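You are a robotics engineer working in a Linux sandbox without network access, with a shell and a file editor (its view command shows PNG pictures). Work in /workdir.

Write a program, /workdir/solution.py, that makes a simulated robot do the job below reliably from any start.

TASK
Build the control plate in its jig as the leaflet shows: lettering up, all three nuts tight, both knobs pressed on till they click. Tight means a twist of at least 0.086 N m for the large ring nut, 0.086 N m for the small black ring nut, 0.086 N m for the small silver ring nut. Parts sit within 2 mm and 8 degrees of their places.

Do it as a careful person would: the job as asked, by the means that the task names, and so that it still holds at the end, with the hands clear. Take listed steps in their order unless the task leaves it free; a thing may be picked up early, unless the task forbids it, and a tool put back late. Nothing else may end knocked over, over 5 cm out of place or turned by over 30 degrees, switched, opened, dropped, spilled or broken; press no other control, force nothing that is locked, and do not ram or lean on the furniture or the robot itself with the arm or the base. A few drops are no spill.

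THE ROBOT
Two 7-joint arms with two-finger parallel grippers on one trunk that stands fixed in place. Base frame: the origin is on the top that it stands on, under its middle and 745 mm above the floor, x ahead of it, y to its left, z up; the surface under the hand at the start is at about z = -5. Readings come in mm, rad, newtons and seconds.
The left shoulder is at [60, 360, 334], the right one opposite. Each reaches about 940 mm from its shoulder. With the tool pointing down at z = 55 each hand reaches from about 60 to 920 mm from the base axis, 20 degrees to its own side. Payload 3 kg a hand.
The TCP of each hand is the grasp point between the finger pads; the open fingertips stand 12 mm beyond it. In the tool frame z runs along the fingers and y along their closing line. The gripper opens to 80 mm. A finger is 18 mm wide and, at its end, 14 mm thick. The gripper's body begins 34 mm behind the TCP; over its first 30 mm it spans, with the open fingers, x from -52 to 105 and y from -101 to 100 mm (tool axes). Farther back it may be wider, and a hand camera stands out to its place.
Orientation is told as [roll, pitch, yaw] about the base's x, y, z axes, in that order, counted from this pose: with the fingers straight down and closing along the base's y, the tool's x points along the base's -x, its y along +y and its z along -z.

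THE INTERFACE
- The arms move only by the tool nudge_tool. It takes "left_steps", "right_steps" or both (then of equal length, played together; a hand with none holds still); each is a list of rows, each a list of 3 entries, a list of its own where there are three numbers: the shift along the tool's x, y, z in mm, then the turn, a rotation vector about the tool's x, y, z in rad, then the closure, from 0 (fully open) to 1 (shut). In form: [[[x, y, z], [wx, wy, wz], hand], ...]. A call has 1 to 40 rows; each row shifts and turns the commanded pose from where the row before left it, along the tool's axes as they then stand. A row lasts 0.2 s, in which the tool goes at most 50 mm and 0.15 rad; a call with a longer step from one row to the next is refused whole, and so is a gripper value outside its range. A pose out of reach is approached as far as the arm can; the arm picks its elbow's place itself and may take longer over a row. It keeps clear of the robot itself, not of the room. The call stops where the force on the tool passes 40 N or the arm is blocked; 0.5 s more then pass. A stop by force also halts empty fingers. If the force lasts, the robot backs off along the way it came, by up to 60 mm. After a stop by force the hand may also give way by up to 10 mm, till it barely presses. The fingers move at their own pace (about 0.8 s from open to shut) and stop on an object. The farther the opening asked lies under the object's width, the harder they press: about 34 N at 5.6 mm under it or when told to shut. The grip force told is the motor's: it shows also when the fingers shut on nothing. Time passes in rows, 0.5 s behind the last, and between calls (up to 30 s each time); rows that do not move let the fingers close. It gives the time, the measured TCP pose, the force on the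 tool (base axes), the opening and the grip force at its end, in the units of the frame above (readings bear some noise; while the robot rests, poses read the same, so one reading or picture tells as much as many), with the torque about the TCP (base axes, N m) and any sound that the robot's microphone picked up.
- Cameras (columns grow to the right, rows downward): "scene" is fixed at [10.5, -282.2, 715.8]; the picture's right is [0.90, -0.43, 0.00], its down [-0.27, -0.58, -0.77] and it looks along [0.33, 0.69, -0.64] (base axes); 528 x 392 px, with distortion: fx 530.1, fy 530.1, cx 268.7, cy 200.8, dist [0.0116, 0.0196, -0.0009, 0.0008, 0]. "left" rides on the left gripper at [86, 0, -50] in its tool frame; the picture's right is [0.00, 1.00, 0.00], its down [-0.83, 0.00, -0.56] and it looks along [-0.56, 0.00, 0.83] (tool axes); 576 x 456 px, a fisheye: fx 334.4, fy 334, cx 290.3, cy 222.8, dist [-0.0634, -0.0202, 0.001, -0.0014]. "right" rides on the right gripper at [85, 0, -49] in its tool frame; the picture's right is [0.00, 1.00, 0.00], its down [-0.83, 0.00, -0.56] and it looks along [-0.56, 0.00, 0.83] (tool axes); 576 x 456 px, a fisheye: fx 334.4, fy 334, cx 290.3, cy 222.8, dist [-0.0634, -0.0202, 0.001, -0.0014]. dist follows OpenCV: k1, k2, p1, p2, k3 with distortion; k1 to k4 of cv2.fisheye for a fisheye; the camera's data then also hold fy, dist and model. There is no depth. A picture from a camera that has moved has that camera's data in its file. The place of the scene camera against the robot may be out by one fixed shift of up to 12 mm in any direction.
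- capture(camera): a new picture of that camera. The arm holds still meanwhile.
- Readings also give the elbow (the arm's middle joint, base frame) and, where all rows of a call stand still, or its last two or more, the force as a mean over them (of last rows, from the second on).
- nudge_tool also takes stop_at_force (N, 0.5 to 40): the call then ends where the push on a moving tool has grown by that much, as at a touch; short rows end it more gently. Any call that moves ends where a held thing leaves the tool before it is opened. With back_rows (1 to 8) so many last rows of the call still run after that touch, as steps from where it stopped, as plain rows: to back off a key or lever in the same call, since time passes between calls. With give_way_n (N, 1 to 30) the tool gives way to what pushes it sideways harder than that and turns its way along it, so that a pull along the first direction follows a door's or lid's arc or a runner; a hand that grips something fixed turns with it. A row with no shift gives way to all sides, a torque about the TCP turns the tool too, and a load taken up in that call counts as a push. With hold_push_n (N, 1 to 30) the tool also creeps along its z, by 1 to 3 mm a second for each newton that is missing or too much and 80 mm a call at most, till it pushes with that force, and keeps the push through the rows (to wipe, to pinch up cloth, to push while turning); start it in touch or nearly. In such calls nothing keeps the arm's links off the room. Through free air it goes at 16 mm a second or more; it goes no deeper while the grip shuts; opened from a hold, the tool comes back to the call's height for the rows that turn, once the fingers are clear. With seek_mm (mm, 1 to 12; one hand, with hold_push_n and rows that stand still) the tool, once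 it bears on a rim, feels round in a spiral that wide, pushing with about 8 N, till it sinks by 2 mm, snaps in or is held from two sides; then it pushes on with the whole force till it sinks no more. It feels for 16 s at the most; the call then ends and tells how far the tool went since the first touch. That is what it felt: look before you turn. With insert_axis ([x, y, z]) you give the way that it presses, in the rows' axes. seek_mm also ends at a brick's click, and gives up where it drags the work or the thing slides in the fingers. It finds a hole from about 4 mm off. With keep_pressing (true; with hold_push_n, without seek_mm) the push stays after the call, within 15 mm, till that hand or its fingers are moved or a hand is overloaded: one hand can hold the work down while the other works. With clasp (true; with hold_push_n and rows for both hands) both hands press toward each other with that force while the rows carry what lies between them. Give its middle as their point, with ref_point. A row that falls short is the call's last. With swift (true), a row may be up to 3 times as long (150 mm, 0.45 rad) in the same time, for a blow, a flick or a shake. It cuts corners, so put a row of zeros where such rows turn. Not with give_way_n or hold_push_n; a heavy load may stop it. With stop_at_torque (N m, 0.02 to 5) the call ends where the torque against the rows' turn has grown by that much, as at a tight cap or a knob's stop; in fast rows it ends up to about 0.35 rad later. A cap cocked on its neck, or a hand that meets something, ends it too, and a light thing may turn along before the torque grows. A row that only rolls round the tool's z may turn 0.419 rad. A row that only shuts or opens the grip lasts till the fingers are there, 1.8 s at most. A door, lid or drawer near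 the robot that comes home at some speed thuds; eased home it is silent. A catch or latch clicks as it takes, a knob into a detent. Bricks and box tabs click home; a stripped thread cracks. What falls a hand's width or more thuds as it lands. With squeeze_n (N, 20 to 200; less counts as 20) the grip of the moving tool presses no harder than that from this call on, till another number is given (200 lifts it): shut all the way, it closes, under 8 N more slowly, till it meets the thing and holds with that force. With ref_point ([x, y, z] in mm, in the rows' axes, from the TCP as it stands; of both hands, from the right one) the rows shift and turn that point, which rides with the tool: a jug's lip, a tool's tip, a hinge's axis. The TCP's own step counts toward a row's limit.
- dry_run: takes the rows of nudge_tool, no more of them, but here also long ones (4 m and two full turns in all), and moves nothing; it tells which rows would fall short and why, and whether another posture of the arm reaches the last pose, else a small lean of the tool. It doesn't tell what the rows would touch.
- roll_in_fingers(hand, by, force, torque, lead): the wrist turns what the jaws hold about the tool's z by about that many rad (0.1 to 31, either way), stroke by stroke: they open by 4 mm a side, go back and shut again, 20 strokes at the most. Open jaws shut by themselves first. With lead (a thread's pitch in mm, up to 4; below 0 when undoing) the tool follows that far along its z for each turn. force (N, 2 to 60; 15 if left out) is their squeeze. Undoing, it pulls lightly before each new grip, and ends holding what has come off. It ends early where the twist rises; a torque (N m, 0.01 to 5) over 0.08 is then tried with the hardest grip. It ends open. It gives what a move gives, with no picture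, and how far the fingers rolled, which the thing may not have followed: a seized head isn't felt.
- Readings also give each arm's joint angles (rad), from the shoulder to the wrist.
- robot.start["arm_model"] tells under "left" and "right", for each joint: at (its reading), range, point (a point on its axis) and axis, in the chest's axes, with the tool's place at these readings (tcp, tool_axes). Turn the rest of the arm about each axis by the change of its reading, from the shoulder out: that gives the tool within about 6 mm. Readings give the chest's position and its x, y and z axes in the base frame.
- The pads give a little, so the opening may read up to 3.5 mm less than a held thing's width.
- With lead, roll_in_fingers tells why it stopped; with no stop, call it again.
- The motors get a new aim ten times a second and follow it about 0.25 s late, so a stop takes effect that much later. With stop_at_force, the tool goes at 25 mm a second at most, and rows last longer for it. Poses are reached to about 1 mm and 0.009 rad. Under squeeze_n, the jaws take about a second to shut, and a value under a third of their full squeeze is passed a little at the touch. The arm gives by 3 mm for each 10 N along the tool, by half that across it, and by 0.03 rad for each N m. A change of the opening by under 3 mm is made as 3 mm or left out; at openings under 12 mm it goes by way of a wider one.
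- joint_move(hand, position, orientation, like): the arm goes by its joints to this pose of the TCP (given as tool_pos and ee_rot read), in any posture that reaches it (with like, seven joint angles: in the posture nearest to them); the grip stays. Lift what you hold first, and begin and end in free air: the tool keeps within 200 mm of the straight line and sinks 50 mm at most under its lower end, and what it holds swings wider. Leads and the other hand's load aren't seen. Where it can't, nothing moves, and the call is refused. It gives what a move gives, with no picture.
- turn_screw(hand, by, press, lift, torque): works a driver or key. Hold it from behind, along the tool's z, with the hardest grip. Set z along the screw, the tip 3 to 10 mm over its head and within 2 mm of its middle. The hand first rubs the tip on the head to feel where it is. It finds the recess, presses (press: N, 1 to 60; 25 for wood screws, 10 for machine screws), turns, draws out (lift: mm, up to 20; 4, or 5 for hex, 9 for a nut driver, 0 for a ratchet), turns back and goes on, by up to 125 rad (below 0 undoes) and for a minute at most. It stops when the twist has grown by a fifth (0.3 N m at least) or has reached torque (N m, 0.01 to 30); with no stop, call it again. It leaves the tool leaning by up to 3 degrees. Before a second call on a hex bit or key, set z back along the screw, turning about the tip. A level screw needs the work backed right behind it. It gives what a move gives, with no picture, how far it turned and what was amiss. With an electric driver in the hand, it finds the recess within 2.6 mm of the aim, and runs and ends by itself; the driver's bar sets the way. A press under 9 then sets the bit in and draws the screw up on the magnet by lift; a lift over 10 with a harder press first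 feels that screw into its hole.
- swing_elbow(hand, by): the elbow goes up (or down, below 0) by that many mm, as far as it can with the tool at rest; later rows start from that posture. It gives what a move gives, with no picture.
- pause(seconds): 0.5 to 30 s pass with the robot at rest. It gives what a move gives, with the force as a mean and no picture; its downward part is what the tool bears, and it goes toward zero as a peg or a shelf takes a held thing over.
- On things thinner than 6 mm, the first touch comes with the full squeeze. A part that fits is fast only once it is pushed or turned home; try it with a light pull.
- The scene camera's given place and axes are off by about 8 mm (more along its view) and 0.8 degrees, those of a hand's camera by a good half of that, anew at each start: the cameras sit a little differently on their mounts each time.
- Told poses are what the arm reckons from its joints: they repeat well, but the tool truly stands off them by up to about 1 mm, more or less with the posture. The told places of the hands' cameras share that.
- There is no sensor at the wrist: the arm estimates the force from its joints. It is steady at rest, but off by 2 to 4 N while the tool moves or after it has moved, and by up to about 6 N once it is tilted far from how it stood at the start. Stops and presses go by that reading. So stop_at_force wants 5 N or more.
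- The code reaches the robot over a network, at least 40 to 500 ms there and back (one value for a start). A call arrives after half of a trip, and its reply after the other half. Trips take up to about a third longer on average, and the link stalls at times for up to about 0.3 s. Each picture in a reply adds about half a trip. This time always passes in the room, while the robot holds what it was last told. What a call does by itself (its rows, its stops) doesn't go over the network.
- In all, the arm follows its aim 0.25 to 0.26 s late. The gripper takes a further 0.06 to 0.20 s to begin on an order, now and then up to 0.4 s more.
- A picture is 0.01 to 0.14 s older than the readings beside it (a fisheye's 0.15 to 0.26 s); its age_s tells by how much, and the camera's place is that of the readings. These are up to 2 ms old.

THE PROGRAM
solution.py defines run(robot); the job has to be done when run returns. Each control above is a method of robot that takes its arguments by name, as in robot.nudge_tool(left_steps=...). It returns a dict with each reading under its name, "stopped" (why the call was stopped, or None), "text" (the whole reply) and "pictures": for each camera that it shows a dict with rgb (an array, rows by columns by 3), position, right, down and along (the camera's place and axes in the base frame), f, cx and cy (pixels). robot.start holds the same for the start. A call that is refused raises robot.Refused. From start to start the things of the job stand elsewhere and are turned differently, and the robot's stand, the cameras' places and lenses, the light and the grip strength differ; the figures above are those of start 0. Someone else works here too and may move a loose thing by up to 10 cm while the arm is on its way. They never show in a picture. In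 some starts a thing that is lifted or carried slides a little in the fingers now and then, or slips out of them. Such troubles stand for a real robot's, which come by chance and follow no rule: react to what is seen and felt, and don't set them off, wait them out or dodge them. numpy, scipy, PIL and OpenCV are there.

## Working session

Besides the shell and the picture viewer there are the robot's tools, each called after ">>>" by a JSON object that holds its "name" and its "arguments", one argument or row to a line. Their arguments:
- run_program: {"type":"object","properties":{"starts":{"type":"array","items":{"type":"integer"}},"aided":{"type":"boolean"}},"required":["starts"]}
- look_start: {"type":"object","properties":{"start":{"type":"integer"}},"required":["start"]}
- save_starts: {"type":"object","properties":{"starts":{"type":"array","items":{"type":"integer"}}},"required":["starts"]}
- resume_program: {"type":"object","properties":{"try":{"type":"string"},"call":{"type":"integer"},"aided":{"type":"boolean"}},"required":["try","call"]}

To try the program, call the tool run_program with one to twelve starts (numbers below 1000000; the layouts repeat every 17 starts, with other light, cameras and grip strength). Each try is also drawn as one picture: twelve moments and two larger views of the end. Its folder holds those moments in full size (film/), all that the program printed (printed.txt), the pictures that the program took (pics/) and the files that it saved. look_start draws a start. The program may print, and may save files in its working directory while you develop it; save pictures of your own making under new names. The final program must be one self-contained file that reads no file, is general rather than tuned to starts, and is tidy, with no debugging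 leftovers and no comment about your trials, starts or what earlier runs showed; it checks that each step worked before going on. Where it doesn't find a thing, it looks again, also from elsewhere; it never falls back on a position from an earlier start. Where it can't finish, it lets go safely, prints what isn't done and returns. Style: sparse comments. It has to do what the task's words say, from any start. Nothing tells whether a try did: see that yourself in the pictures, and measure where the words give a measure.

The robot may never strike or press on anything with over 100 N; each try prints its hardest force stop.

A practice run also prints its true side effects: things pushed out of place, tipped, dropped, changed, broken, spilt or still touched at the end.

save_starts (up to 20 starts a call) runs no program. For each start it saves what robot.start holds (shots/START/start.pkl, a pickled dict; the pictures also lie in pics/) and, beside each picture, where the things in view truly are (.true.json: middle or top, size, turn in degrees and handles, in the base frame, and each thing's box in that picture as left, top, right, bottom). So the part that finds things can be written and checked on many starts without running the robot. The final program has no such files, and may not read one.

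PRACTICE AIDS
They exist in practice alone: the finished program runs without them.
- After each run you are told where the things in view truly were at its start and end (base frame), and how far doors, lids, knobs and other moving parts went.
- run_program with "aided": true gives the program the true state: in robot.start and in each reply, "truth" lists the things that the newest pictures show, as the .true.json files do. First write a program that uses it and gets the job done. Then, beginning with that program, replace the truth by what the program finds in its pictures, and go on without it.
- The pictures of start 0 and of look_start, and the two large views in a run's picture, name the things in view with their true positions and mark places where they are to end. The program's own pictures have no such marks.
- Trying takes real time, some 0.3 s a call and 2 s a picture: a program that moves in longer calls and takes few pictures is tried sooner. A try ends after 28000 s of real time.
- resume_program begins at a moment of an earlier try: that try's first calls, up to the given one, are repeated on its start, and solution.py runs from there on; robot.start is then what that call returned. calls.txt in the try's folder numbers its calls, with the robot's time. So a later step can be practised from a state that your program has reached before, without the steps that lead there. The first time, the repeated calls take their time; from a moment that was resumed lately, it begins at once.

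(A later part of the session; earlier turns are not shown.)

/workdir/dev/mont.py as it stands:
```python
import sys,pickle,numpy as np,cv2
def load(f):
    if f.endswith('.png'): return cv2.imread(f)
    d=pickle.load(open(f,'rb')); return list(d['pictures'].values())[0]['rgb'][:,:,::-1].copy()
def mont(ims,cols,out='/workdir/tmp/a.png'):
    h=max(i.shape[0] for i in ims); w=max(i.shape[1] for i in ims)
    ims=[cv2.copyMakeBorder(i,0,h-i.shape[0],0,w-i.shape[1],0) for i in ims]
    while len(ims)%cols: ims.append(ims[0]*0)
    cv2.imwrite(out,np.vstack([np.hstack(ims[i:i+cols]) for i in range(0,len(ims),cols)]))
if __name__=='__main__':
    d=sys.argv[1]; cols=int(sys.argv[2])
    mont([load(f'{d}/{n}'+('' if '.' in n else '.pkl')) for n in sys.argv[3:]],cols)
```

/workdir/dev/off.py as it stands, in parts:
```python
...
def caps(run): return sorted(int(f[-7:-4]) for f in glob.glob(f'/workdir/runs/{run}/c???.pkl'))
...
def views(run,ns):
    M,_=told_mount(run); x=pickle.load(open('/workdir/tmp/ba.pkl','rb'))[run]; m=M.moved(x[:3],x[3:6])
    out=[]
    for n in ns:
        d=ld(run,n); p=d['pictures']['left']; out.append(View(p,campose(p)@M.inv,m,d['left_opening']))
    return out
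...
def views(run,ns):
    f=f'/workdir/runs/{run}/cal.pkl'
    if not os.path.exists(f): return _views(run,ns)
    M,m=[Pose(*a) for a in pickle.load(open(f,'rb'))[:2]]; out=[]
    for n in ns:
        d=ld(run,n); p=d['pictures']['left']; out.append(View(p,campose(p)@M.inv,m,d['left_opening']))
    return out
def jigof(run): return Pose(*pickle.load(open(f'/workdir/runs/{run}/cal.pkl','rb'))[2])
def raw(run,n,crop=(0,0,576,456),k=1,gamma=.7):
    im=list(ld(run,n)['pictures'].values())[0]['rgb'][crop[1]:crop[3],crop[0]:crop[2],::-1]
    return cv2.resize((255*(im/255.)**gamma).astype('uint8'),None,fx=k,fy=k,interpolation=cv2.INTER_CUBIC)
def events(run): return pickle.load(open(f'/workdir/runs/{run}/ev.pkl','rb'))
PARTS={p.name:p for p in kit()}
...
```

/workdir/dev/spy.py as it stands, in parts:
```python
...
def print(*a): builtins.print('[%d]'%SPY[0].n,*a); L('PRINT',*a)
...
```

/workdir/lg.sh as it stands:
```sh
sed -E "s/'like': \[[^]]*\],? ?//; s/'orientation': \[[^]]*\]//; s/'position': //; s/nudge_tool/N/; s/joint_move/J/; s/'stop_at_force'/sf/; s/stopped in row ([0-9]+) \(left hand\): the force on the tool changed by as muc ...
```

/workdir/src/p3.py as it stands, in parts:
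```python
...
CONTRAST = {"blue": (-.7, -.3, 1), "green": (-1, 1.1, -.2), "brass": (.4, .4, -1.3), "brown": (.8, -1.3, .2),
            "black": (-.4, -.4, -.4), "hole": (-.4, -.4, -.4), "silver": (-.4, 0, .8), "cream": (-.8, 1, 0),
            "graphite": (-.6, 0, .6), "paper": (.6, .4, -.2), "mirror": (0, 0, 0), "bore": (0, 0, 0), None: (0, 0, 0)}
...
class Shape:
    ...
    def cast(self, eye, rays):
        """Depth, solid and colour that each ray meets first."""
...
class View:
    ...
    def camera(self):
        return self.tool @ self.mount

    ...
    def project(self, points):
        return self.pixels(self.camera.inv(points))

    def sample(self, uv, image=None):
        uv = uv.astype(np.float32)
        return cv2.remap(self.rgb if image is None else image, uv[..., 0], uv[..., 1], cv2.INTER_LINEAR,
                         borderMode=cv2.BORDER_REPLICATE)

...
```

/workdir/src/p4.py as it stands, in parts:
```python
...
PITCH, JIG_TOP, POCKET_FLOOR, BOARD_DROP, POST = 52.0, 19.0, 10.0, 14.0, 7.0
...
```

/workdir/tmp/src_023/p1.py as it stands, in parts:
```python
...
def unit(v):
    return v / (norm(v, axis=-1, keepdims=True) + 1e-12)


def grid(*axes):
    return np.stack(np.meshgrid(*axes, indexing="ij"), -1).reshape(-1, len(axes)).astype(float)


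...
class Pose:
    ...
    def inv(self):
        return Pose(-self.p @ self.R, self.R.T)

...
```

View /workdir/tmp/a.png

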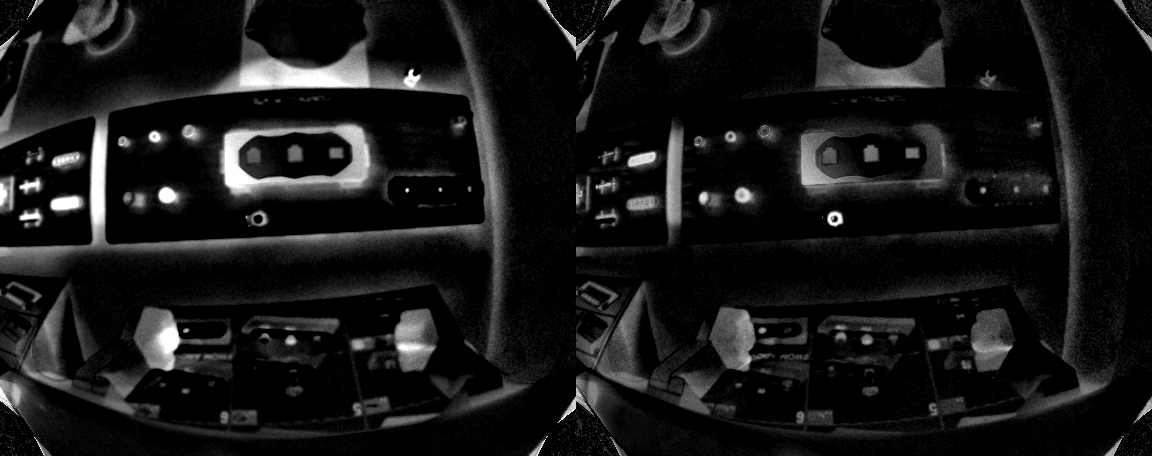

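```bash
cd /workdir && for r in 026_start17 026_start26; do echo == $r; sh lg.sh $r | cut -c1-420 | awk '/PLAN/{f=1} f' | grep -v "^[0-9]* N {'squeeze" | head -60 | tail -32 | uniq | head -24; done
```

```text
== 026_start17
38 N {sf: 15,'l': (11,[34.6,-19.4,-5.9],[0.001,0.002,0.002],1.0)} ->t 99.3 p [290.2,540.0,72.6] [-0.002,-0.168,1.256] F [0.2,1.2,0.1] T 0.07 w 10.6 20.3 q [0.48,0.15,-0.71,2.95,1.37,-0.05,-0.35]
40 N {sf: 15,'l': (11,[33.5,-19.0,-12.9],[0.001,-0.001,0.003],1.0)} ->t 102.7 p [297.7,501.5,79.9] [-0.003,-0.17,1.256] F [0.9,0.8,0.5] T -0.02 w 10.6 20.3 q [1.22,0.15,-1.3,3.04,1.2,-0.01,-0.02]
   REFUSED J {[304.32,461.338,79.921],} it found no way there; nothing moved from [1.215,0.15,-1.295,3.037,1.199,-0.012,-0.017]
42 N {sf: 15,'l': (11,[35.0,-19.1,-6.0],[0.001,-0.0,0.004],1.0)} ->t 106.3 p [304.2,461.2,79.6] [-0.004,-0.171,1.248] F [1.1,-0.3,1.9] T -0.01 w 10.6 19.6 q [1.54,0.3,-1.38,3.03,1.4,0.12,0.02]
44 N {sf: 15,'l': (10,[32.7,-18.4,-5.7],[-0.0,-0.0,0.001],1.0)} ->t 110.4 p [310.2,428.0,79.7] [-0.004,-0.171,1.248] F [-0.1,0.2,0.8] T -0.04 w 10.6 20.2 q [1.86,0.78,-1.4,3.03,1.6,0.6,0.14] left hand out of reach,approached as far as the arm can: row 10 (row 10: the arm would meet the robot's body; short by 4.0 mm and 0.0 rad)
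46 N {sf: 15,'l': (3,[4.9,-2.2,7.7],[-0.001,-0.0,-0.0],1.0)} ->t 112.3 p [311.0,423.9,70.6] [-0.004,-0.171,1.248] F [-0.6,-0.5,0.4] T 0.08 w 10.6 20.0 q [1.82,0.78,-1.33,3.01,1.66,0.59,0.12]
   ## PRINT Trying again: the toggle switch does not sit in the fingers as it should.
49 dry {'l': (2,[-2.6,-0.1,-14.8],[0.0,0.0,0.0],1.0)} left hand would fall short: row 2 (row 2: joint 4 at its end (1 is at the shoulder); short by 7.0 mm and 0.0 rad; another posture of the arm reaches the last pose)
   ## PRINT Trying again: a straight move is out of reach.
51 dry {'l': (2,[-2.6,-0.1,-14.8],[0.0,0.0,0.0],1.0)} left hand would fall short: row 2 (row 2: joint 4 at its end (1 is at the shoulder); short by 7.0 mm and 0.0 rad; another posture of the arm reaches the last pose)
   ## PRINT Trying again: a straight move is out of reach.
53 dry {'l': (2,[-2.6,-0.1,-14.8],[0.0,0.0,0.0],1.0)} left hand would fall short: row 2 (row 2: joint 4 at its end (1 is at the shoulder); short by 7.0 mm and 0.0 rad; another posture of the arm reaches the last pose)
   ## PRINT Trying again: a straight move is out of reach.
55 dry {'l': (2,[-2.6,-0.1,-14.8],[0.0,0.0,0.0],1.0)} left hand would fall short: row 2 (row 2: joint 4 at its end (1 is at the shoulder); short by 7.0 mm and 0.0 rad; another posture of the arm reaches the last pose)
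   ## PRINT Trying again: a straight move is out of reach.
57 dry {'l': (2,[-2.6,-0.1,-14.8],[0.0,0.0,0.0],1.0)} left hand would fall short: row 2 (row 2: joint 4 at its end (1 is at the shoulder); short by 7.0 mm and 0.0 rad; another posture of the arm reaches the last pose)
   ## PRINT Trying again: a straight move is out of reach.
59 dry {'l': (2,[-2.6,-0.1,-14.8],[0.0,0.0,0.0],1.0)} left hand would fall short: row 2 (row 2: joint 4 at its end (1 is at the shoulder); short by 7.0 mm and 0.0 rad; another posture of the arm reaches the last pose)
   ## PRINT Trying again: a straight move is out of reach.
61 dry {'l': (2,[-2.6,-0.1,-14.8],[0.0,0.0,0.0],1.0)} left hand would fall short: row 2 (row 2: joint 4 at its end (1 is at the shoulder); short by 7.0 mm and 0.0 rad; another posture of the arm reaches the last pose)
   ## PRINT Trying again: a straight move is out of reach.
63 dry {'l': (2,[-2.6,-0.1,-14.8],[0.0,0.0,0.0],1.0)} left hand would fall short: row 2 (row 2: joint 4 at its end (1 is at the shoulder); short by 7.0 mm and 0.0 rad; another posture of the arm reaches the last pose)
   ## PRINT Trying again: a straight move is out of reach.
65 dry {'l': (2,[-2.6,-0.1,-14.8],[0.0,0.0,0.0],1.0)} left hand would fall short: row 2 (row 2: joint 4 at its end (1 is at the shoulder); short by 7.0 mm and 0.0 rad; another posture of the arm reaches the last pose)
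== 026_start26
   ## seen blue pot c60 0.79 [195.2 394.8  11.1] yaw -171.3 tilt 0.0 TRUE [195.0,398.0,33.0] y-172.0 t0 [11.0,56.0]
62 N {sf: 15,'l': (1,[0.4,-0.9,-0.8],[-0.008,0.001,-0.021],0.74)} ->t 139.5 p [201.6,393.8,75.3] [0.002,-0.351,3.031] F [0.1,1.0,0.4] T 0.03 w 21.3 0.1 q [0.7,0.44,-0.95,2.77,-2.65,-0.5,-0.84]
64 N {sf: 7,'l': (21,[0.1,-0.1,25.2],[0.0,0.001,-0.0],0.74)} ->t 144.6 p [193.3,395.4,51.2] [0.0,-0.351,3.031] F [-1.0,0.6,0.5] T -0.09 w 21.3 0.0 q [0.56,0.49,-0.83,2.78,-2.56,-0.42,-0.96]
67 N {sf: 15,'l': (4,[-4.8,0.0,-13.2],[0.0,0.0,0.0],1.0)} ->t 147.9 p [192.9,395.6,65.3] [0.002,-0.349,3.033] F [-0.6,0.4,-1.6] T -0.17 w 6.8 27.0 q [0.64,0.45,-0.9,2.79,-2.62,-0.46,-0.9]
69 N {sf: 15,'l': (9,[15.3,26.8,-13.0],[-0.096,-0.0,-0.263],1.0)} ->t 151.3 p [212.6,368.7,71.7] [0.0,-0.347,-2.971] F [-1.2,0.9,-1.1] T -0.12 w 6.8 27.3 q [0.67,0.46,-0.92,2.77,-2.48,-0.55,-0.73]
71 N {sf: 15,'l': (9,[7.6,30.9,-10.4],[-0.096,-0.001,-0.262],1.0)} ->t 154.0 p [231.3,342.4,79.7] [0.005,-0.351,-2.695] F [-1.3,1.3,-1.2] T -0.05 w 6.8 27.4 q [0.48,0.37,-0.7,2.73,-2.53,-0.57,-0.37]
73 N {sf: 15,'l': (9,[1.9,32.8,-0.5],[-0.094,0.001,-0.264],1.0)} ->t 156.6 p [250.8,315.1,78.9] [0.0,-0.351,-2.412] F [-1.7,0.8,-1.3] T -0.04 w 6.8 27.3 q [0.39,0.35,-0.59,2.72,-2.41,-0.57,-0.18]
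75 N {sf: 15,'l': (9,[-6.7,31.8,2.3],[-0.095,0.0,-0.262],1.0)} ->t 159.3 p [270.0,289.0,79.2] [0.0,-0.351,-2.133] F [-0.7,0.6,0.0] T 0.01 w 6.8 27.4 q [0.39,0.33,-0.57,2.74,-2.23,-0.56,-0.05]
77 N {sf: 15,'l': (9,[-14.8,28.7,5.4],[-0.095,0.0,-0.263],1.0)} ->t 161.9 p [289.5,262.8,79.4] [-0.002,-0.351,-1.853] F [-2.4,2.5,-0.2] T 0.01 w 6.8 26.6 q [0.38,0.31,-0.53,2.78,-2.02,-0.53,0.05]
79 N {sf: 15,'l': (1,[0.9,0.1,2.6],[-0.0,0.0,0.0],1.0)} ->t 163.0 p [289.5,263.1,76.6] [-0.002,-0.351,-1.855] F [-1.2,2.1,-0.2] T -0.01 w 6.8 27.4 q [0.37,0.32,-0.52,2.78,-2.0,-0.53,0.03]
   ## in hand blue pot [0.2,-0.1,0.2,-0.0,-0.0,-0.3] [0.75,0.74,0.75,0.74] TRUE [287.0,264.0,59.0] y-92.0 t0 [36.0,81.0]
   ## jig [-0.3,0.3,-0.0,-0.0,0.0,-0.1] 0.88
82 N {sf: 15,'l': (1,[1.1,0.2,2.1],[-0.001,0.0,-0.004],1.0)} ->t 164.8 p [289.6,262.7,73.7] [-0.002,-0.351,-1.847] F [-0.7,1.1,-0.1] T 0.01 w 6.8 26.9 q [0.36,0.32,-0.51,2.79,-1.98,-0.52,0.01]
84 N {sf: 6,'l': (14,[5.9,0.1,15.7],[0.0,0.0,0.001],1.0)} ->t 168.4 p [290.1,262.5,61.3] [-0.002,-0.351,-1.847] F [-1.0,1.4,0.0] T 0.11 w 6.8 27.1 q [0.26,0.36,-0.42,2.79,-1.91,-0.49,-0.08] TOUCH 14
   ## put blue pot [0.5,0.2,1.0,-0.0,-0.0,0.1]
87 N {sf: 15,'l': (7,[-0.0,0.0,-25.1],[0.0,0.0,0.0],0.74)} ->t 171.9 p [292.1,271.2,84.7] [0.0,-0.353,-1.847] F [-0.8,0.6,-1.7] T -0.03 w 20.8 0.0 q [0.33,0.29,-0.5,2.76,-2.09,-0.53,0.11]
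   ## jig [0.1,0.1,-0.2,-0.0,0.0,-0.0] 0.89
   ## over_seat blue pot score 0.79 proud 0.8
   ## seen blue pot c88 0.79 [290.5 264.3  21.2] yaw -91.3 tilt 0.2 TRUE [287.0,264.0,43.0] y-91.0 t0 [21.0,66.0]
   ## BUILT blue pot TRUE [287.0,264.0,43.0] y-91.0 t0 [21.0,66.0]
   ## PLAN green pot cost 3.6 w 17.6 [ 0. -1. 28.] (373 144 39 y84 l10) (288 213 48 y179 l10) True [52.  0. 10.]
90 N {sf: 15,'l': (6,[-7.0,-0.0,-18.9],[0.0,0.0,0.0],0.74)} ->t 187.9 p [292.6,271.0,104.9] [0.0,-0.351,-1.847] F [-1.3,1.2,-1.4] T -0.1 w 20.8 0.1 q [0.4,0.22,-0.55,2.74,-2.22,-0.56,0.27]
92 J {[343.72,252.9,112.237],} ->t 191.5 p [343.7,253.3,111.7] [0.246,-0.093,-2.983] F [-1.2,1.4,-0.5] T -0.11 w 30.8 0.0 q [0.47,0.25,-0.47,2.56,-2.37,-0.54,-0.52]
93 J {[374.048,150.346,103.976],} ->t 194.1 p [373.7,150.6,104.1] [-0.002,0.174,1.466] F [-1.6,-0.3,-0.6] T -0.21 w 30.8 0.0 q [0.7,0.36,-0.33,2.31,-2.55,-0.51,-1.81]
```

```bash
cd /workdir && sh lg.sh 026_start30 | cut -c1-330 | awk '/PLAN blue/{f=1} f' | head -52; python3 -c "
exec(open('/workdir/dev/off.py').read());print(caps('026_start30'))"
```

```text
   ## PLAN blue pot cost 3.5 w 17.6 [ 0.  0. 28.] (243 208 35 y169 l-0) (304 259 44 y3 l-0) True [ 0.  0. 10.]
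61 N {sf: 15,'l': (3,[-2.2,0.0,-11.7],[0.0,0.0,0.0],0.68)} ->t 133.0 p [302.4,301.9,99.5] [0.003,-0.182,1.618] F [-0.6,0.1,-0.5] T 0.12 w 26.2 0.0 q [0.37,0.19,0.13,2.62,2.73,-0.45,-0.65]
62 N {'squeeze_n': 200,'l': (2,[0,0,0],[0,0,0],0.62)} ->t 134.2 p [302.4,301.9,99.4] [0.003,-0.182,1.618] F [-0.7,0.0,-0.4] T 0.12 w 30.4 0.1 q [0.37,0.19,0.13,2.62,2.73,-0.45,-0.65]
63 J {[242.503,208.113,98.138],} ->t 137.2 p [242.7,207.8,98.6] [0.002,0.0,2.948] F [0.0,2.2,1.3] T 0.14 w 30.4 0.1 q [-0.2,0.18,1.03,2.71,2.7,-0.37,1.05]
65 N {sf: 15,'l': (7,[-0.1,-0.1,27.6],[0.001,-0.0,0.002],0.62)} ->t 139.5 p [242.2,208.1,70.4] [-0.002,-0.001,2.941] F [1.8,0.7,1.2] T 0.19 w 30.4 0.0 q [0.08,0.25,0.81,2.74,2.48,-0.3,1.32]
   ## seen blue pot c66 0.71 [242.1 207.9   6.3] yaw 78.4 tilt 0.1 TRUE [246.0,207.0,29.0] y78.0 t0 [7.0,52.0]
68 N {sf: 7,'l': (31,[-0.2,0.4,36.4],[-0.0,0.0,0.002],0.62)} ->t 147.5 p [242.5,208.7,34.3] [-0.002,-0.001,2.941] F [-0.2,0.5,2.1] T 0.23 w 30.4 0.1 q [0.54,0.31,0.41,2.76,2.26,-0.16,1.6]
69 N {'squeeze_n': 25,'l': (2,[0,0,0],[0,0,0],1.0)} ->t 149.0 p [242.1,208.2,33.9] [-0.002,-0.001,2.941] F [0.6,0.4,1.6] T 0.16 w 17.0 20.6 q [0.55,0.31,0.41,2.76,2.26,-0.16,1.61]
71 N {sf: 15,'l': (4,[-0.0,-0.0,-14.0],[0.0,0.0,0.0],1.0)} ->t 150.4 p [242.1,208.4,48.0] [-0.004,-0.001,2.941] F [0.5,0.6,0.2] T 0.08 w 17.0 21.3 q [0.34,0.28,0.59,2.76,2.32,-0.22,1.52]
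73 N {sf: 15,'l': (5,[5.8,-10.5,-14.0],[0.0,0.001,0.433],1.0)} ->t 152.1 p [249.3,213.2,57.7] [-0.004,0.0,2.643] F [-0.4,0.8,0.0] T 0.01 w 5.8 9.5 q [0.12,0.28,0.78,2.76,2.28,-0.26,1.23] stopped in row 4 (left hand): the held thing left the tool; the commanded pose is now the measured one
   ## PRINT Trying again: a straight move was stopped.
74 N {'squeeze_n': 25,'l': (2,[0,0,0],[0,0,0],1.0)} ->t 153.0 p [249.3,213.3,57.6] [-0.004,0.0,2.643] F [-0.8,1.0,0.1] T 0.02 w 4.8 30.3 q [0.12,0.28,0.78,2.76,2.28,-0.27,1.23]
76 N {sf: 15,'l': (4,[0.0,-0.1,-15.0],[0.0,0.0,0.0],1.0)} ->t 154.6 p [249.5,213.8,72.4] [-0.005,0.0,2.643] F [-0.3,1.1,-0.6] T -0.02 w 4.8 29.6 q [-0.04,0.26,0.92,2.75,2.39,-0.31,1.09]
78 N {sf: 15,'l': (10,[38.9,1.3,-0.0],[0.0,0.0,0.0],1.0)} ->t 157.5 p [283.1,193.6,72.1] [-0.004,-0.002,2.644] F [-2.4,1.3,0.6] T 0.13 w 4.8 30.0 q [-0.05,0.36,0.89,2.63,2.34,-0.4,1.06]
80 N {sf: 15,'l': (10,[37.7,1.3,-0.2],[0.0,0.001,0.0],1.0)} ->t 160.1 p [315.9,174.8,72.1] [-0.005,0.0,2.643] F [-0.9,2.0,-0.1] T 0.16 w 4.8 29.5 q [-0.06,0.45,0.87,2.5,2.32,-0.48,1.03]
82 N {sf: 15,'l': (10,[37.7,1.5,-0.2],[-0.0,-0.0,-0.0],1.0)} ->t 162.7 p [348.2,154.6,72.1] [-0.004,0.0,2.643] F [-0.4,2.1,-0.3] T 0.05 w 4.8 29.6 q [-0.05,0.54,0.86,2.37,2.3,-0.56,0.99]
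84 N {sf: 15,'l': (4,[-0.2,-0.1,14.3],[0.0,-0.0,-0.0],1.0)} ->t 164.1 p [348.9,154.7,58.5] [-0.005,-0.002,2.643] F [1.3,-0.2,4.1] T 0.1 w 4.8 29.9 q [-0.01,0.57,0.81,2.37,2.26,-0.53,1.03]
85 N {sf: 7,'l': (34,[0.0,0.2,40.0],[0.0,0.0,0.0],1.0)} ->t 171.2 p [347.9,154.3,23.1] [-0.004,0.0,2.644] F [-0.1,1.3,2.0] T 0.14 w 4.5 29.1 q [0.12,0.62,0.68,2.37,2.15,-0.46,1.14] TOUCH 33
86 N {'squeeze_n': 200,'l': (2,[0,0,0],[0,0,0],0.78)} ->t 172.6 p [349.0,154.6,23.3] [-0.004,0.0,2.643] F [0.7,-1.8,1.0] T 0.09 w 17.3 0.1 q [0.12,0.62,0.68,2.37,2.15,-0.46,1.14]
88 N {sf: 15,'l': (7,[-0.0,0.0,-25.0],[0.0,0.0,0.0],0.78)} ->t 174.6 p [348.5,155.2,48.7] [-0.005,0.0,2.643] F [0.3,1.2,-0.2] T 0.1 w 17.3 0.1 q [0.03,0.58,0.78,2.38,2.23,-0.51,1.06]
90 N {sf: 15,'l': (13,[0.0,-0.2,-49.8],[0.0,0.0,0.0],0.78)} ->t 178.4 p [348.9,154.0,98.2] [-0.005,0.0,2.643] F [0.4,1.0,-0.8] T 0.06 w 17.3 0.0 q [-0.05,0.46,0.83,2.35,2.48,-0.58,0.81]
91 N {'squeeze_n': 200,'l': (2,[0,0,0],[0,0,0],0.0)} ->t 180.0 p [348.9,154.1,98.1] [-0.005,0.0,2.643] F [0.5,1.0,-0.9] T 0.07 w 80.0 0.2 q [-0.05,0.46,0.83,2.35,2.48,-0.58,0.81]
92 J {[398.826,-8.008,173.547],} ->t 182.9 p [399.2,-8.4,173.2] [-0.454,-0.19,0.031] F [0.9,1.9,-1.5] T -0.06 w 80.0 0.0 q [0.19,0.11,0.75,2.56,1.06,0.05,-0.14]
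93 J {[326.923,117.967,158.664],} ->t 185.6 p [327.3,118.7,158.4] [0.0,0.349,-2.095] F [0.6,-0.6,1.6] T 0.31 w 80.0 0.0 q [0.25,-0.2,0.61,2.77,-0.35,0.68,-0.96]
95 N {'squeeze_n': 200,'l': (2,[0,0,0],[0,0,0],0.25)} ->t 194.2 p [327.2,118.4,158.4] [0.0,0.347,-2.093] F [0.7,-0.9,1.3] T 0.33 w 60.2 0.1 q [0.25,-0.2,0.61,2.77,-0.35,0.68,-0.96]
96 J {[320.892,165.995,111.416],} ->t 197.9 p [320.5,165.7,111.4] [0.0,-0.15,2.616] F [0.4,-0.2,1.5] T 0.16 w 60.2 0.1 q [0.55,-0.1,0.1,2.86,0.05,0.52,-3.07]
   ## NOTSEEN blue pot c97 0.41 [340.5 155.3  37.2] yaw -129.8 tilt 90.0 TRUE [332.0,163.0,29.0] y31.0 t173 [5.0,53.0]
98 J {[403.056,135.023,122.469],} ->t 207.9 p [402.9,134.5,122.3] [0.275,0.058,-2.77] F [-1.4,2.1,-0.3] T 0.11 w 60.2 0.1 q [0.14,0.04,0.56,2.78,0.83,0.09,-2.9]
99 J {[287.062,170.21,121.127],} ->t 210.5 p [286.5,170.4,121.2] [-0.002,-0.15,-1.042] F [1.4,1.7,0.3] T 0.05 w 60.2 0.0 q [-0.68,0.38,1.58,2.71,2.2,-0.44,-2.45]
   ## NOTSEEN blue pot c100 0.3 [269.7 189.9   6. ] yaw -167.3 tilt 0.0 TRUE [332.0,163.0,29.0] y31.0 t173 [5.0,53.0]
101 N {'squeeze_n': 200,'l': (2,[0,0,0],[0,0,0],0.0)} ->t 219.6 p [286.7,170.3,121.1] [-0.002,-0.15,-1.045] F [0.9,1.4,0.6] T 0.06 w 80.0 0.1 q [-0.67,0.38,1.58,2.71,2.2,-0.44,-2.45]
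102 J {[350.418,152.846,164.301],} ->t 223.4 p [350.2,153.3,164.1] [0.0,0.101,-0.524] F [0.9,0.7,0.1] T 0.2 w 80.0 0.0 q [-0.32,-0.36,1.01,2.77,0.48,0.73,-0.26]
104 N {'squeeze_n': 200,'l': (2,[0,0,0],[0,0,0],0.25)} ->t 231.5 p [350.2,153.0,164.0] [0.0,0.101,-0.524] F [0.9,0.8,0.1] T 0.19 w 60.2 0.1 q [-0.32,-0.36,1.01,2.77,0.48,0.73,-0.26]
105 J {[328.702,156.475,102.218],} ->t 235.2 p [328.6,156.4,102.3] [-0.002,-0.152,-2.094] F [0.1,1.0,1.1] T 0.07 w 60.2 0.0 q [-0.74,-0.5,1.56,2.82,1.22,0.69,-2.37]
   ## NOTSEEN blue pot c106 0.41 [331.3 155.1   7. ] yaw 167.6 tilt 0.0 TRUE [332.0,163.0,29.0] y31.0 t173 [5.0,53.0]
107 J {[272.418,172.678,102.116],} ->t 245.0 p [271.8,172.8,101.7] [-0.002,-0.152,-1.57] F [1.5,0.1,0.3] T 0.08 w 60.2 0.0 q [-0.6,0.44,1.48,2.72,2.19,-0.42,-2.99]
   ## NOTSEEN blue pot c108 0.28 [269.3 201.5   5.7] yaw -157.8 tilt 0.0 TRUE [332.0,163.0,29.0] y31.0 t173 [5.0,53.0]
109 N {'squeeze_n': 200,'l': (2,[0,0,0],[0,0,0],0.0)} ->t 252.7 p [272.3,172.7,101.8] [-0.002,-0.152,-1.569] F [1.4,0.1,0.2] T 0.1 w 80.0 0.0 q [-0.6,0.44,1.47,2.72,2.19,-0.42,-2.99]
110 J {[400.447,54.068,226.767],} ->t 256.2 p [400.4,53.7,226.9] [-0.635,-0.264,-0.93] F [-0.2,2.5,-0.1] T 0.15 w 80.0 0.2 q [-0.61,-0.11,1.13,2.45,0.94,1.05,-1.13]
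111 J {[400.0,330.0,340.0],} ->t 258.3 p [400.0,329.8,340.1] [0.0,0.598,0.0] F [0.9,0.5,-0.2] T 0.14 w 80.0 0.0 q [-0.75,-0.34,0.75,2.27,0.17,1.72,-0.13]
113 N {'squeeze_n': 200,'l': (2,[0,0,0],[0,0,0],0.25)} ->t 264.6 p [399.7,330.2,339.9] [0.0,0.602,0.0] F [1.5,0.6,-0.5] T 0.14 w 60.2 0.1 q [-0.75,-0.33,0.75,2.27,0.17,1.72,-0.13]
114 J {[322.997,150.583,102.104],} ->t 269.4 p [322.9,150.3,101.7] [-0.002,-0.148,2.616] F [1.6,2.2,0.4] T 0.15 w 60.2 0.0 q [0.07,-0.04,0.61,2.83,0.09,0.49,-3.07]
   ## NOTSEEN blue pot c115 0.44 [338.  152.8  37.8] yaw -140.5 tilt 90.0 TRUE [332.0,163.0,29.0] y31.0 t173 [5.0,53.0]
116 N {'squeeze_n': 200,'l': (2,[0,0,0],[0,0,0],0.0)} ->t 277.3 p [323.0,150.5,102.1] [-0.002,-0.148,2.618] F [1.4,1.7,0.7] T 0.12 w 80.0 0.0 q [0.07,-0.04,0.61,2.83,0.1,0.5,-3.07]
117 J {[330.0,170.0,340.0],} ->t 282.6 p [330.3,170.3,340.3] [-0.002,0.399,0.0] F [0.8,1.7,-0.5] T 0.16 w 80.0 0.2 q [0.07,-0.49,0.38,2.47,0.32,1.53,0.3]
119 N {'squeeze_n': 200,'l': (2,[0,0,0],[0,0,0],0.25)} ->t 289.0 p [330.4,170.3,340.1] [-0.002,0.399,-0.002] F [0.8,1.8,-0.6] T 0.17 w 60.2 0.0 q [0.07,-0.49,0.38,2.47,0.32,1.52,0.3]
120 J {[351.229,-54.639,99.322],} ->t 291.3 p [351.1,-55.2,99.2] [0.002,-0.148,-2.098] F [0.7,2.0,-0.7] T 0.19 w 60.2 0.0 q [0.03,0.46,0.83,2.39,-0.47,0.43,-0.87]
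122 N {sf: 15,'l': (3,[1.9,-0.1,10.9],[0.001,-0.001,-0.001],0.25)} ->t 292.5 p [351.3,-54.7,88.5] [0.0,-0.152,-2.096] F [0.9,1.9,1.8] T 0.16 w 60.2 0.1 q [0.05,0.48,0.8,2.39,-0.5,0.41,-0.86]
   ## NOTSEEN blue pot c123 0.3 [350.2 -20.2   5.4] yaw 1.1 tilt 90.0 TRUE [332.0,163.0,29.0] y31.0 t173 [5.0,53.0]
125 N {sf: 15,'l': (3,[-1.7,-0.0,-10.9],[0.0,0.0,0.0],0.25)} ->t 300.7 p [351.3,-54.4,99.5] [0.0,-0.15,-2.094] F [0.5,1.7,-1.3] T 0.01 w 60.2 0.0 q [0.02,0.46,0.84,2.4,-0.47,0.43,-0.87]
126 N {'squeeze_n': 200,'l': (2,[0,0,0],[0,0,0],0.0)} ->t 302.1 p [351.3,-54.4,99.4] [0.0,-0.15,-2.094] F [0.5,1.5,-1.2] T 0.01 w 80.0 0.1 q [0.02,0.46,0.83,2.4,-0.47,0.43,-0.87]
127 J {[426.396,180.724,226.757],} ->t 304.2 p [425.8,180.9,226.5] [0.044,0.326,-1.623] F [1.8,0.4,0.6] T 0.21 w 80.0 0.1 q [0.1,-0.22,0.46,2.58,-0.27,0.89,-0.9]
[1, 4, 9, 14, 18, 23, 31, 51, 59, 66, 94, 97, 100, 103, 106, 108, 112, 115, 118, 123, 129, 132, 134]
```

```bash
cd /workdir && python3 -c "
exec(open('/workdir/dev/off.py').read());r='026_start30';mont([raw(r,n,(170,130,410,400),2.2) for n in (97,106,115)],3)"; sh lg.sh 026_start26 | cut -c1-380 | awk '/PLAN green/{f=1} f' | tail -n +22 | head -30
```

```text
119 N {'squeeze_n': 200,'l': (2,[0,0,0],[0,0,0],0.62)} ->t 226.8 p [288.5,212.4,48.1] [0.004,0.173,3.117] F [-1.5,1.9,0.1] T -0.1 w 31.1 0.0 q [0.5,0.18,-0.16,2.82,-2.12,0.03,-0.7]
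121 N {sf: 15,'l': (10,[-0.0,0.0,-36.2],[-0.0,0.0,-0.0],0.62)} ->t 229.7 p [282.7,213.0,83.5] [0.004,0.173,3.117] F [-1.5,0.7,-1.4] T -0.06 w 31.1 0.0 q [0.56,-0.05,-0.28,3.02,-1.5,0.06,-1.39]
   ## jig [-0.0,0.3,-0.1,0.0,0.0,-0.0] 0.93
   ## over_seat green pot score 0.69 proud 1.0
   ## seen green pot c122 0.69 [289.5 212.5  21.4] yaw -91.3 tilt 0.5 TRUE [286.0,212.0,43.0] y-91.0 t0 [21.0,66.0]
   ## BUILT green pot TRUE [286.0,212.0,43.0] y-91.0 t0 [21.0,66.0]
   ## PLAN plate cost 1.8 w 35.8 [0. 0. 7.] (345 462 25 y-91 l0) (290 264 52 y-91 l0) True [ 0.  0. 35.]
123 dry {'l': (2,[3.5,0.1,-20.1],[0.0,0.0,0.0],0.62)} left hand would fall short: row 1,2 (row 1: joint 4 at its end (1 is at the shoulder); short by 9.0 mm and 0.0 rad; another posture of the arm reaches the last pose)
   ## PRINT Trying again: a straight move is out of reach.
   ## PLAN plate cost 1.8 w 35.8 [-10.   0.   7.] (345 472 25 y89 l-0) (290 274 52 y89 l-0) True [ 0.  0. 35.]
124 dry {'l': (2,[3.5,0.1,-20.1],[0.0,0.0,0.0],0.62)} left hand would fall short: row 1,2 (row 1: joint 4 at its end (1 is at the shoulder); short by 9.0 mm and 0.0 rad; another posture of the arm reaches the last pose)
   ## PRINT Trying again: a straight move is out of reach.
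   ## PLAN plate cost 1.8 w 35.8 [10.  0.  7.] (344 452 25 y89 l-0) (290 254 52 y89 l-0) True [ 0.  0. 35.]
125 dry {'l': (2,[3.5,0.1,-20.1],[0.0,0.0,0.0],0.62)} left hand would fall short: row 1,2 (row 1: joint 4 at its end (1 is at the shoulder); short by 9.0 mm and 0.0 rad; another posture of the arm reaches the last pose)
   ## PRINT Trying again: a straight move is out of reach.
   ## PLAN plate cost 2.9 w 35.8 [9. 0. 8.] (344 454 25 y89 l10) (290 256 53 y89 l10) True [ 0.  0. 35.]
126 dry {'l': (2,[3.5,0.1,-20.1],[0.0,0.0,0.0],0.62)} left hand would fall short: row 1,2 (row 1: joint 4 at its end (1 is at the shoulder); short by 9.0 mm and 0.0 rad; another posture of the arm reaches the last pose)
   ## PRINT Trying again: a straight move is out of reach.
   ## PLAN plate cost 3.1 w 35.8 [44.  0.  7.] (344 418 25 y89 l-0) (289 220 52 y89 l-0) True [ 0.  0. 35.]
127 dry {'l': (2,[3.5,0.1,-20.1],[0.0,0.0,0.0],0.62)} left hand would fall short: row 1,2 (row 1: joint 4 at its end (1 is at the shoulder); short by 9.0 mm and 0.0 rad; another posture of the arm reaches the last pose)
   ## PRINT Trying again: a straight move is out of reach.
   ## PLAN plate cost 3.3 w 35.8 [-4.  0.  8.] (345 466 25 y89 l-10) (290 268 53 y89 l-10) True [ 0.  0. 35.]
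128 dry {'l': (2,[3.5,0.1,-20.1],[0.0,0.0,0.0],0.62)} left hand would fall short: row 1,2 (row 1: joint 4 at its end (1 is at the shoulder); short by 9.0 mm and 0.0 rad; another posture of the arm reaches the last pose)
   ## PRINT Trying again: a straight move is out of reach.
   ## PLAN plate cost 3.4 w 35.8 [44.  0.  7.] (344 418 25 y-91 l0) (289 220 52 y-91 l0) True [ 0.  0. 35.]
129 dry {'l': (2,[3.5,0.1,-20.1],[0.0,0.0,0.0],0.62)} left hand would fall short: row 1,2 (row 1: joint 4 at its end (1 is at the shoulder); short by 9.0 mm and 0.0 rad; another posture of the arm reaches the last pose)
   ## PRINT Trying again: a straight move is out of reach.
   ## PLAN plate cost 3.4 w 35.8 [-4.  0.  8.] (345 466 25 y-91 l10) (290 268 53 y-91 l10) True [ 0.  0. 35.]
130 dry {'l': (2,[3.5,0.1,-20.1],[0.0,0.0,0.0],0.62)} left hand would fall short: row 1,2 (row 1: joint 4 at its end (1 is at the shoulder); short by 9.0 mm and 0.0 rad; another posture of the arm reaches the last pose)
   ## PRINT Trying again: a straight move is out of reach.
```

View /workdir/tmp/a.png

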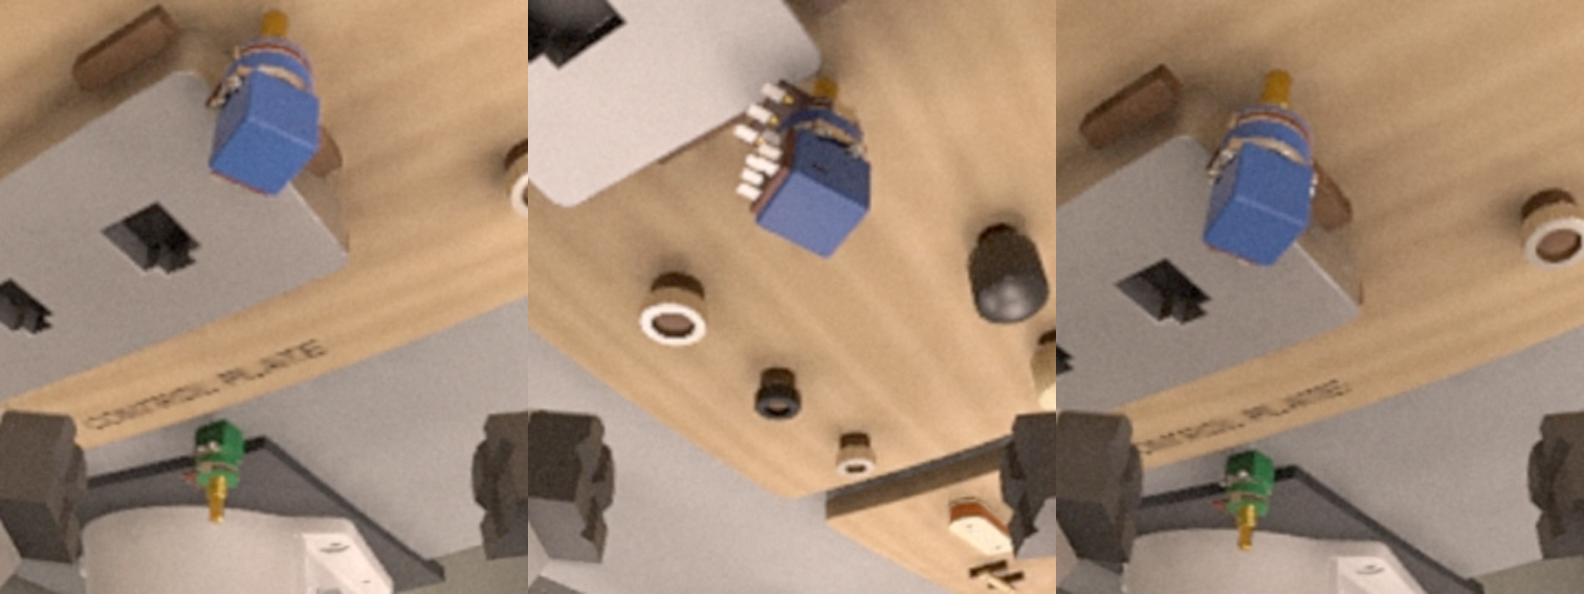

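```bash
cd /workdir && ls runs | tr '\n' ' '; python3 - <<'E'
exec(open('/workdir/dev/off.py').read())
for r in sorted(os.listdir('runs')):
    if not os.path.exists(f'runs/{r}/ev.pkl') or not os.path.exists(f'runs/{r}/cal.pkl'): continue
    J=jigof(r); c=caps(r); pts=J(grid([-78,-26,26,78],[-25,25],[JIG_TOP]))
    W=[np.median(v.sample(v.project(pts)[None])[0],0) for v in views(r,c[1:4])]
    print(r,*[(w/w.mean()).round(2) for w in W],W[0].mean().round())
    gain=W[0].mean()/W[0]; out={}
    for e in events(r):
        if e[0]=='seen' and e[5] and e[1] in c:
            p=PARTS[e[2]]; v=views(r,[e[1]])[0]; pose=Pose(*e[3]); eye=pose.inv(v.camera.p); sh=p.shape
            P=grid(*np.linspace(sh.low,sh.high,9).T); P=P[sh.cast(eye,unit(P-eye))[2]==list(CONTRAST).index(p.colour)]
            if len(P)<10: continue
            R,G,B=np.median(v.sample(v.project(pose(P))[None])[0],0)*gain; m=(R+G+B)/3+20
            x={'blue':(B-max(R,G))/m,'green':(G-max(R,B))/m,'brass':(min(R,G)-B)/m}.get(p.colour)
            if x is not None: out.setdefault(p.colour,[]).append(round(float(x),2))
    v=views(r,c[1:2])[0]; R,G,B=np.median(v.sample(v.project(J(grid([-150,-120,120],[-70,0,80],[0])))[None])[0],0)*gain
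    print('    ',out,'board %.2f'%((min(R,G)-B)/((R+G+B)/3+20)))
E
```

```text
002_start0 003_start0 004_start0 005_start0 006_start0 007_start1 007_start14 007_start4 008_start10 008_start11 008_start4 009_start11 010_start11 011_start11 012_start10 012_start11 013_start10 014_start11 015_start11 016_start11 017_start11 018_start11 019_start11 020_start5 020_start6 020_start8 021_start12 021_start5 022_start12 023_start12 023_start5 024_start12 025_start17 025_start18 025_start21 025_start23 025_start24 025_start25 025_start26 025_start30 026_start17 026_start18 026_start21 026_start23 026_start24 026_start25 026_start26 026_start30 022_start12 [1.04 1.   0.95] [1.05 1.   0.96] [1.06 1.   0.94] 143.0
     {'blue': [0.36], 'green': [0.47]} board 0.24
023_start12 [1.05 1.   0.95] [1.05 0.99 0.96] [1.06 1.   0.94] 140.0
     {'blue': [0.4, 0.47, 0.41], 'green': [0.44, 0.29, 0.44], 'brass': [0.57, 0.59]} board 0.26
023_start5 [1.06 1.   0.94] [1.05 1.   0.95] [1.06 1.   0.94] 175.0
     {'blue': [0.44, 0.46, 0.38], 'green': [0.22, 0.42, 0.42, 0.41, 0.43, 0.34, 0.49, 0.5, 0.28, 0.48, 0.53, 0.36], 'brass': [0.42, 0.39]} board 0.25
026_start17 [1.06 0.99 0.95] [1.07 1.   0.93] [1.06 1.   0.94] 146.0
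     {'blue': [0.41], 'green': [0.51]} board 0.24
026_start18 [1.17 0.99 0.85] [1.17 0.98 0.85] [1.18 0.98 0.84] 209.0
     {} board 0.24
026_start21 [1.08 1.   0.92] [1.07 1.   0.93] [1.09 1.   0.91] 153.0
     {} board 0.23
026_start23 [1.03 1.02 0.95] [1.03 1.02 0.96] [1.04 1.02 0.94] 178.0
     {'blue': [0.53, 0.52, 0.57, 0.18, 0.48, 0.36, 0.44], 'green': [0.56, 0.48, 0.36], 'brass': [0.6, 0.59]} board 0.25
026_start24 [1.07 1.   0.93] [1.06 1.   0.94] [1.08 1.   0.92] 163.0
     {} board 0.24
026_start25 [1.05 1.   0.95] [1.05 0.99 0.96] [1.07 0.99 0.94] 195.0
     {} board 0.24
026_start26 [1.02 1.03 0.96] [1.02 1.03 0.95] [1.03 1.03 0.94] 198.0
     {'blue': [0.4, 0.35, 0.26], 'green': [0.56, 0.54, 0.43]} board 0.24
026_start30 [1.1  0.98 0.92] [1.12 0.98 0.9 ] [1.12 0.98 0.9 ] 221.0
     {'blue': [0.29, 0.42], 'green': [0.31]} board 0.26
```

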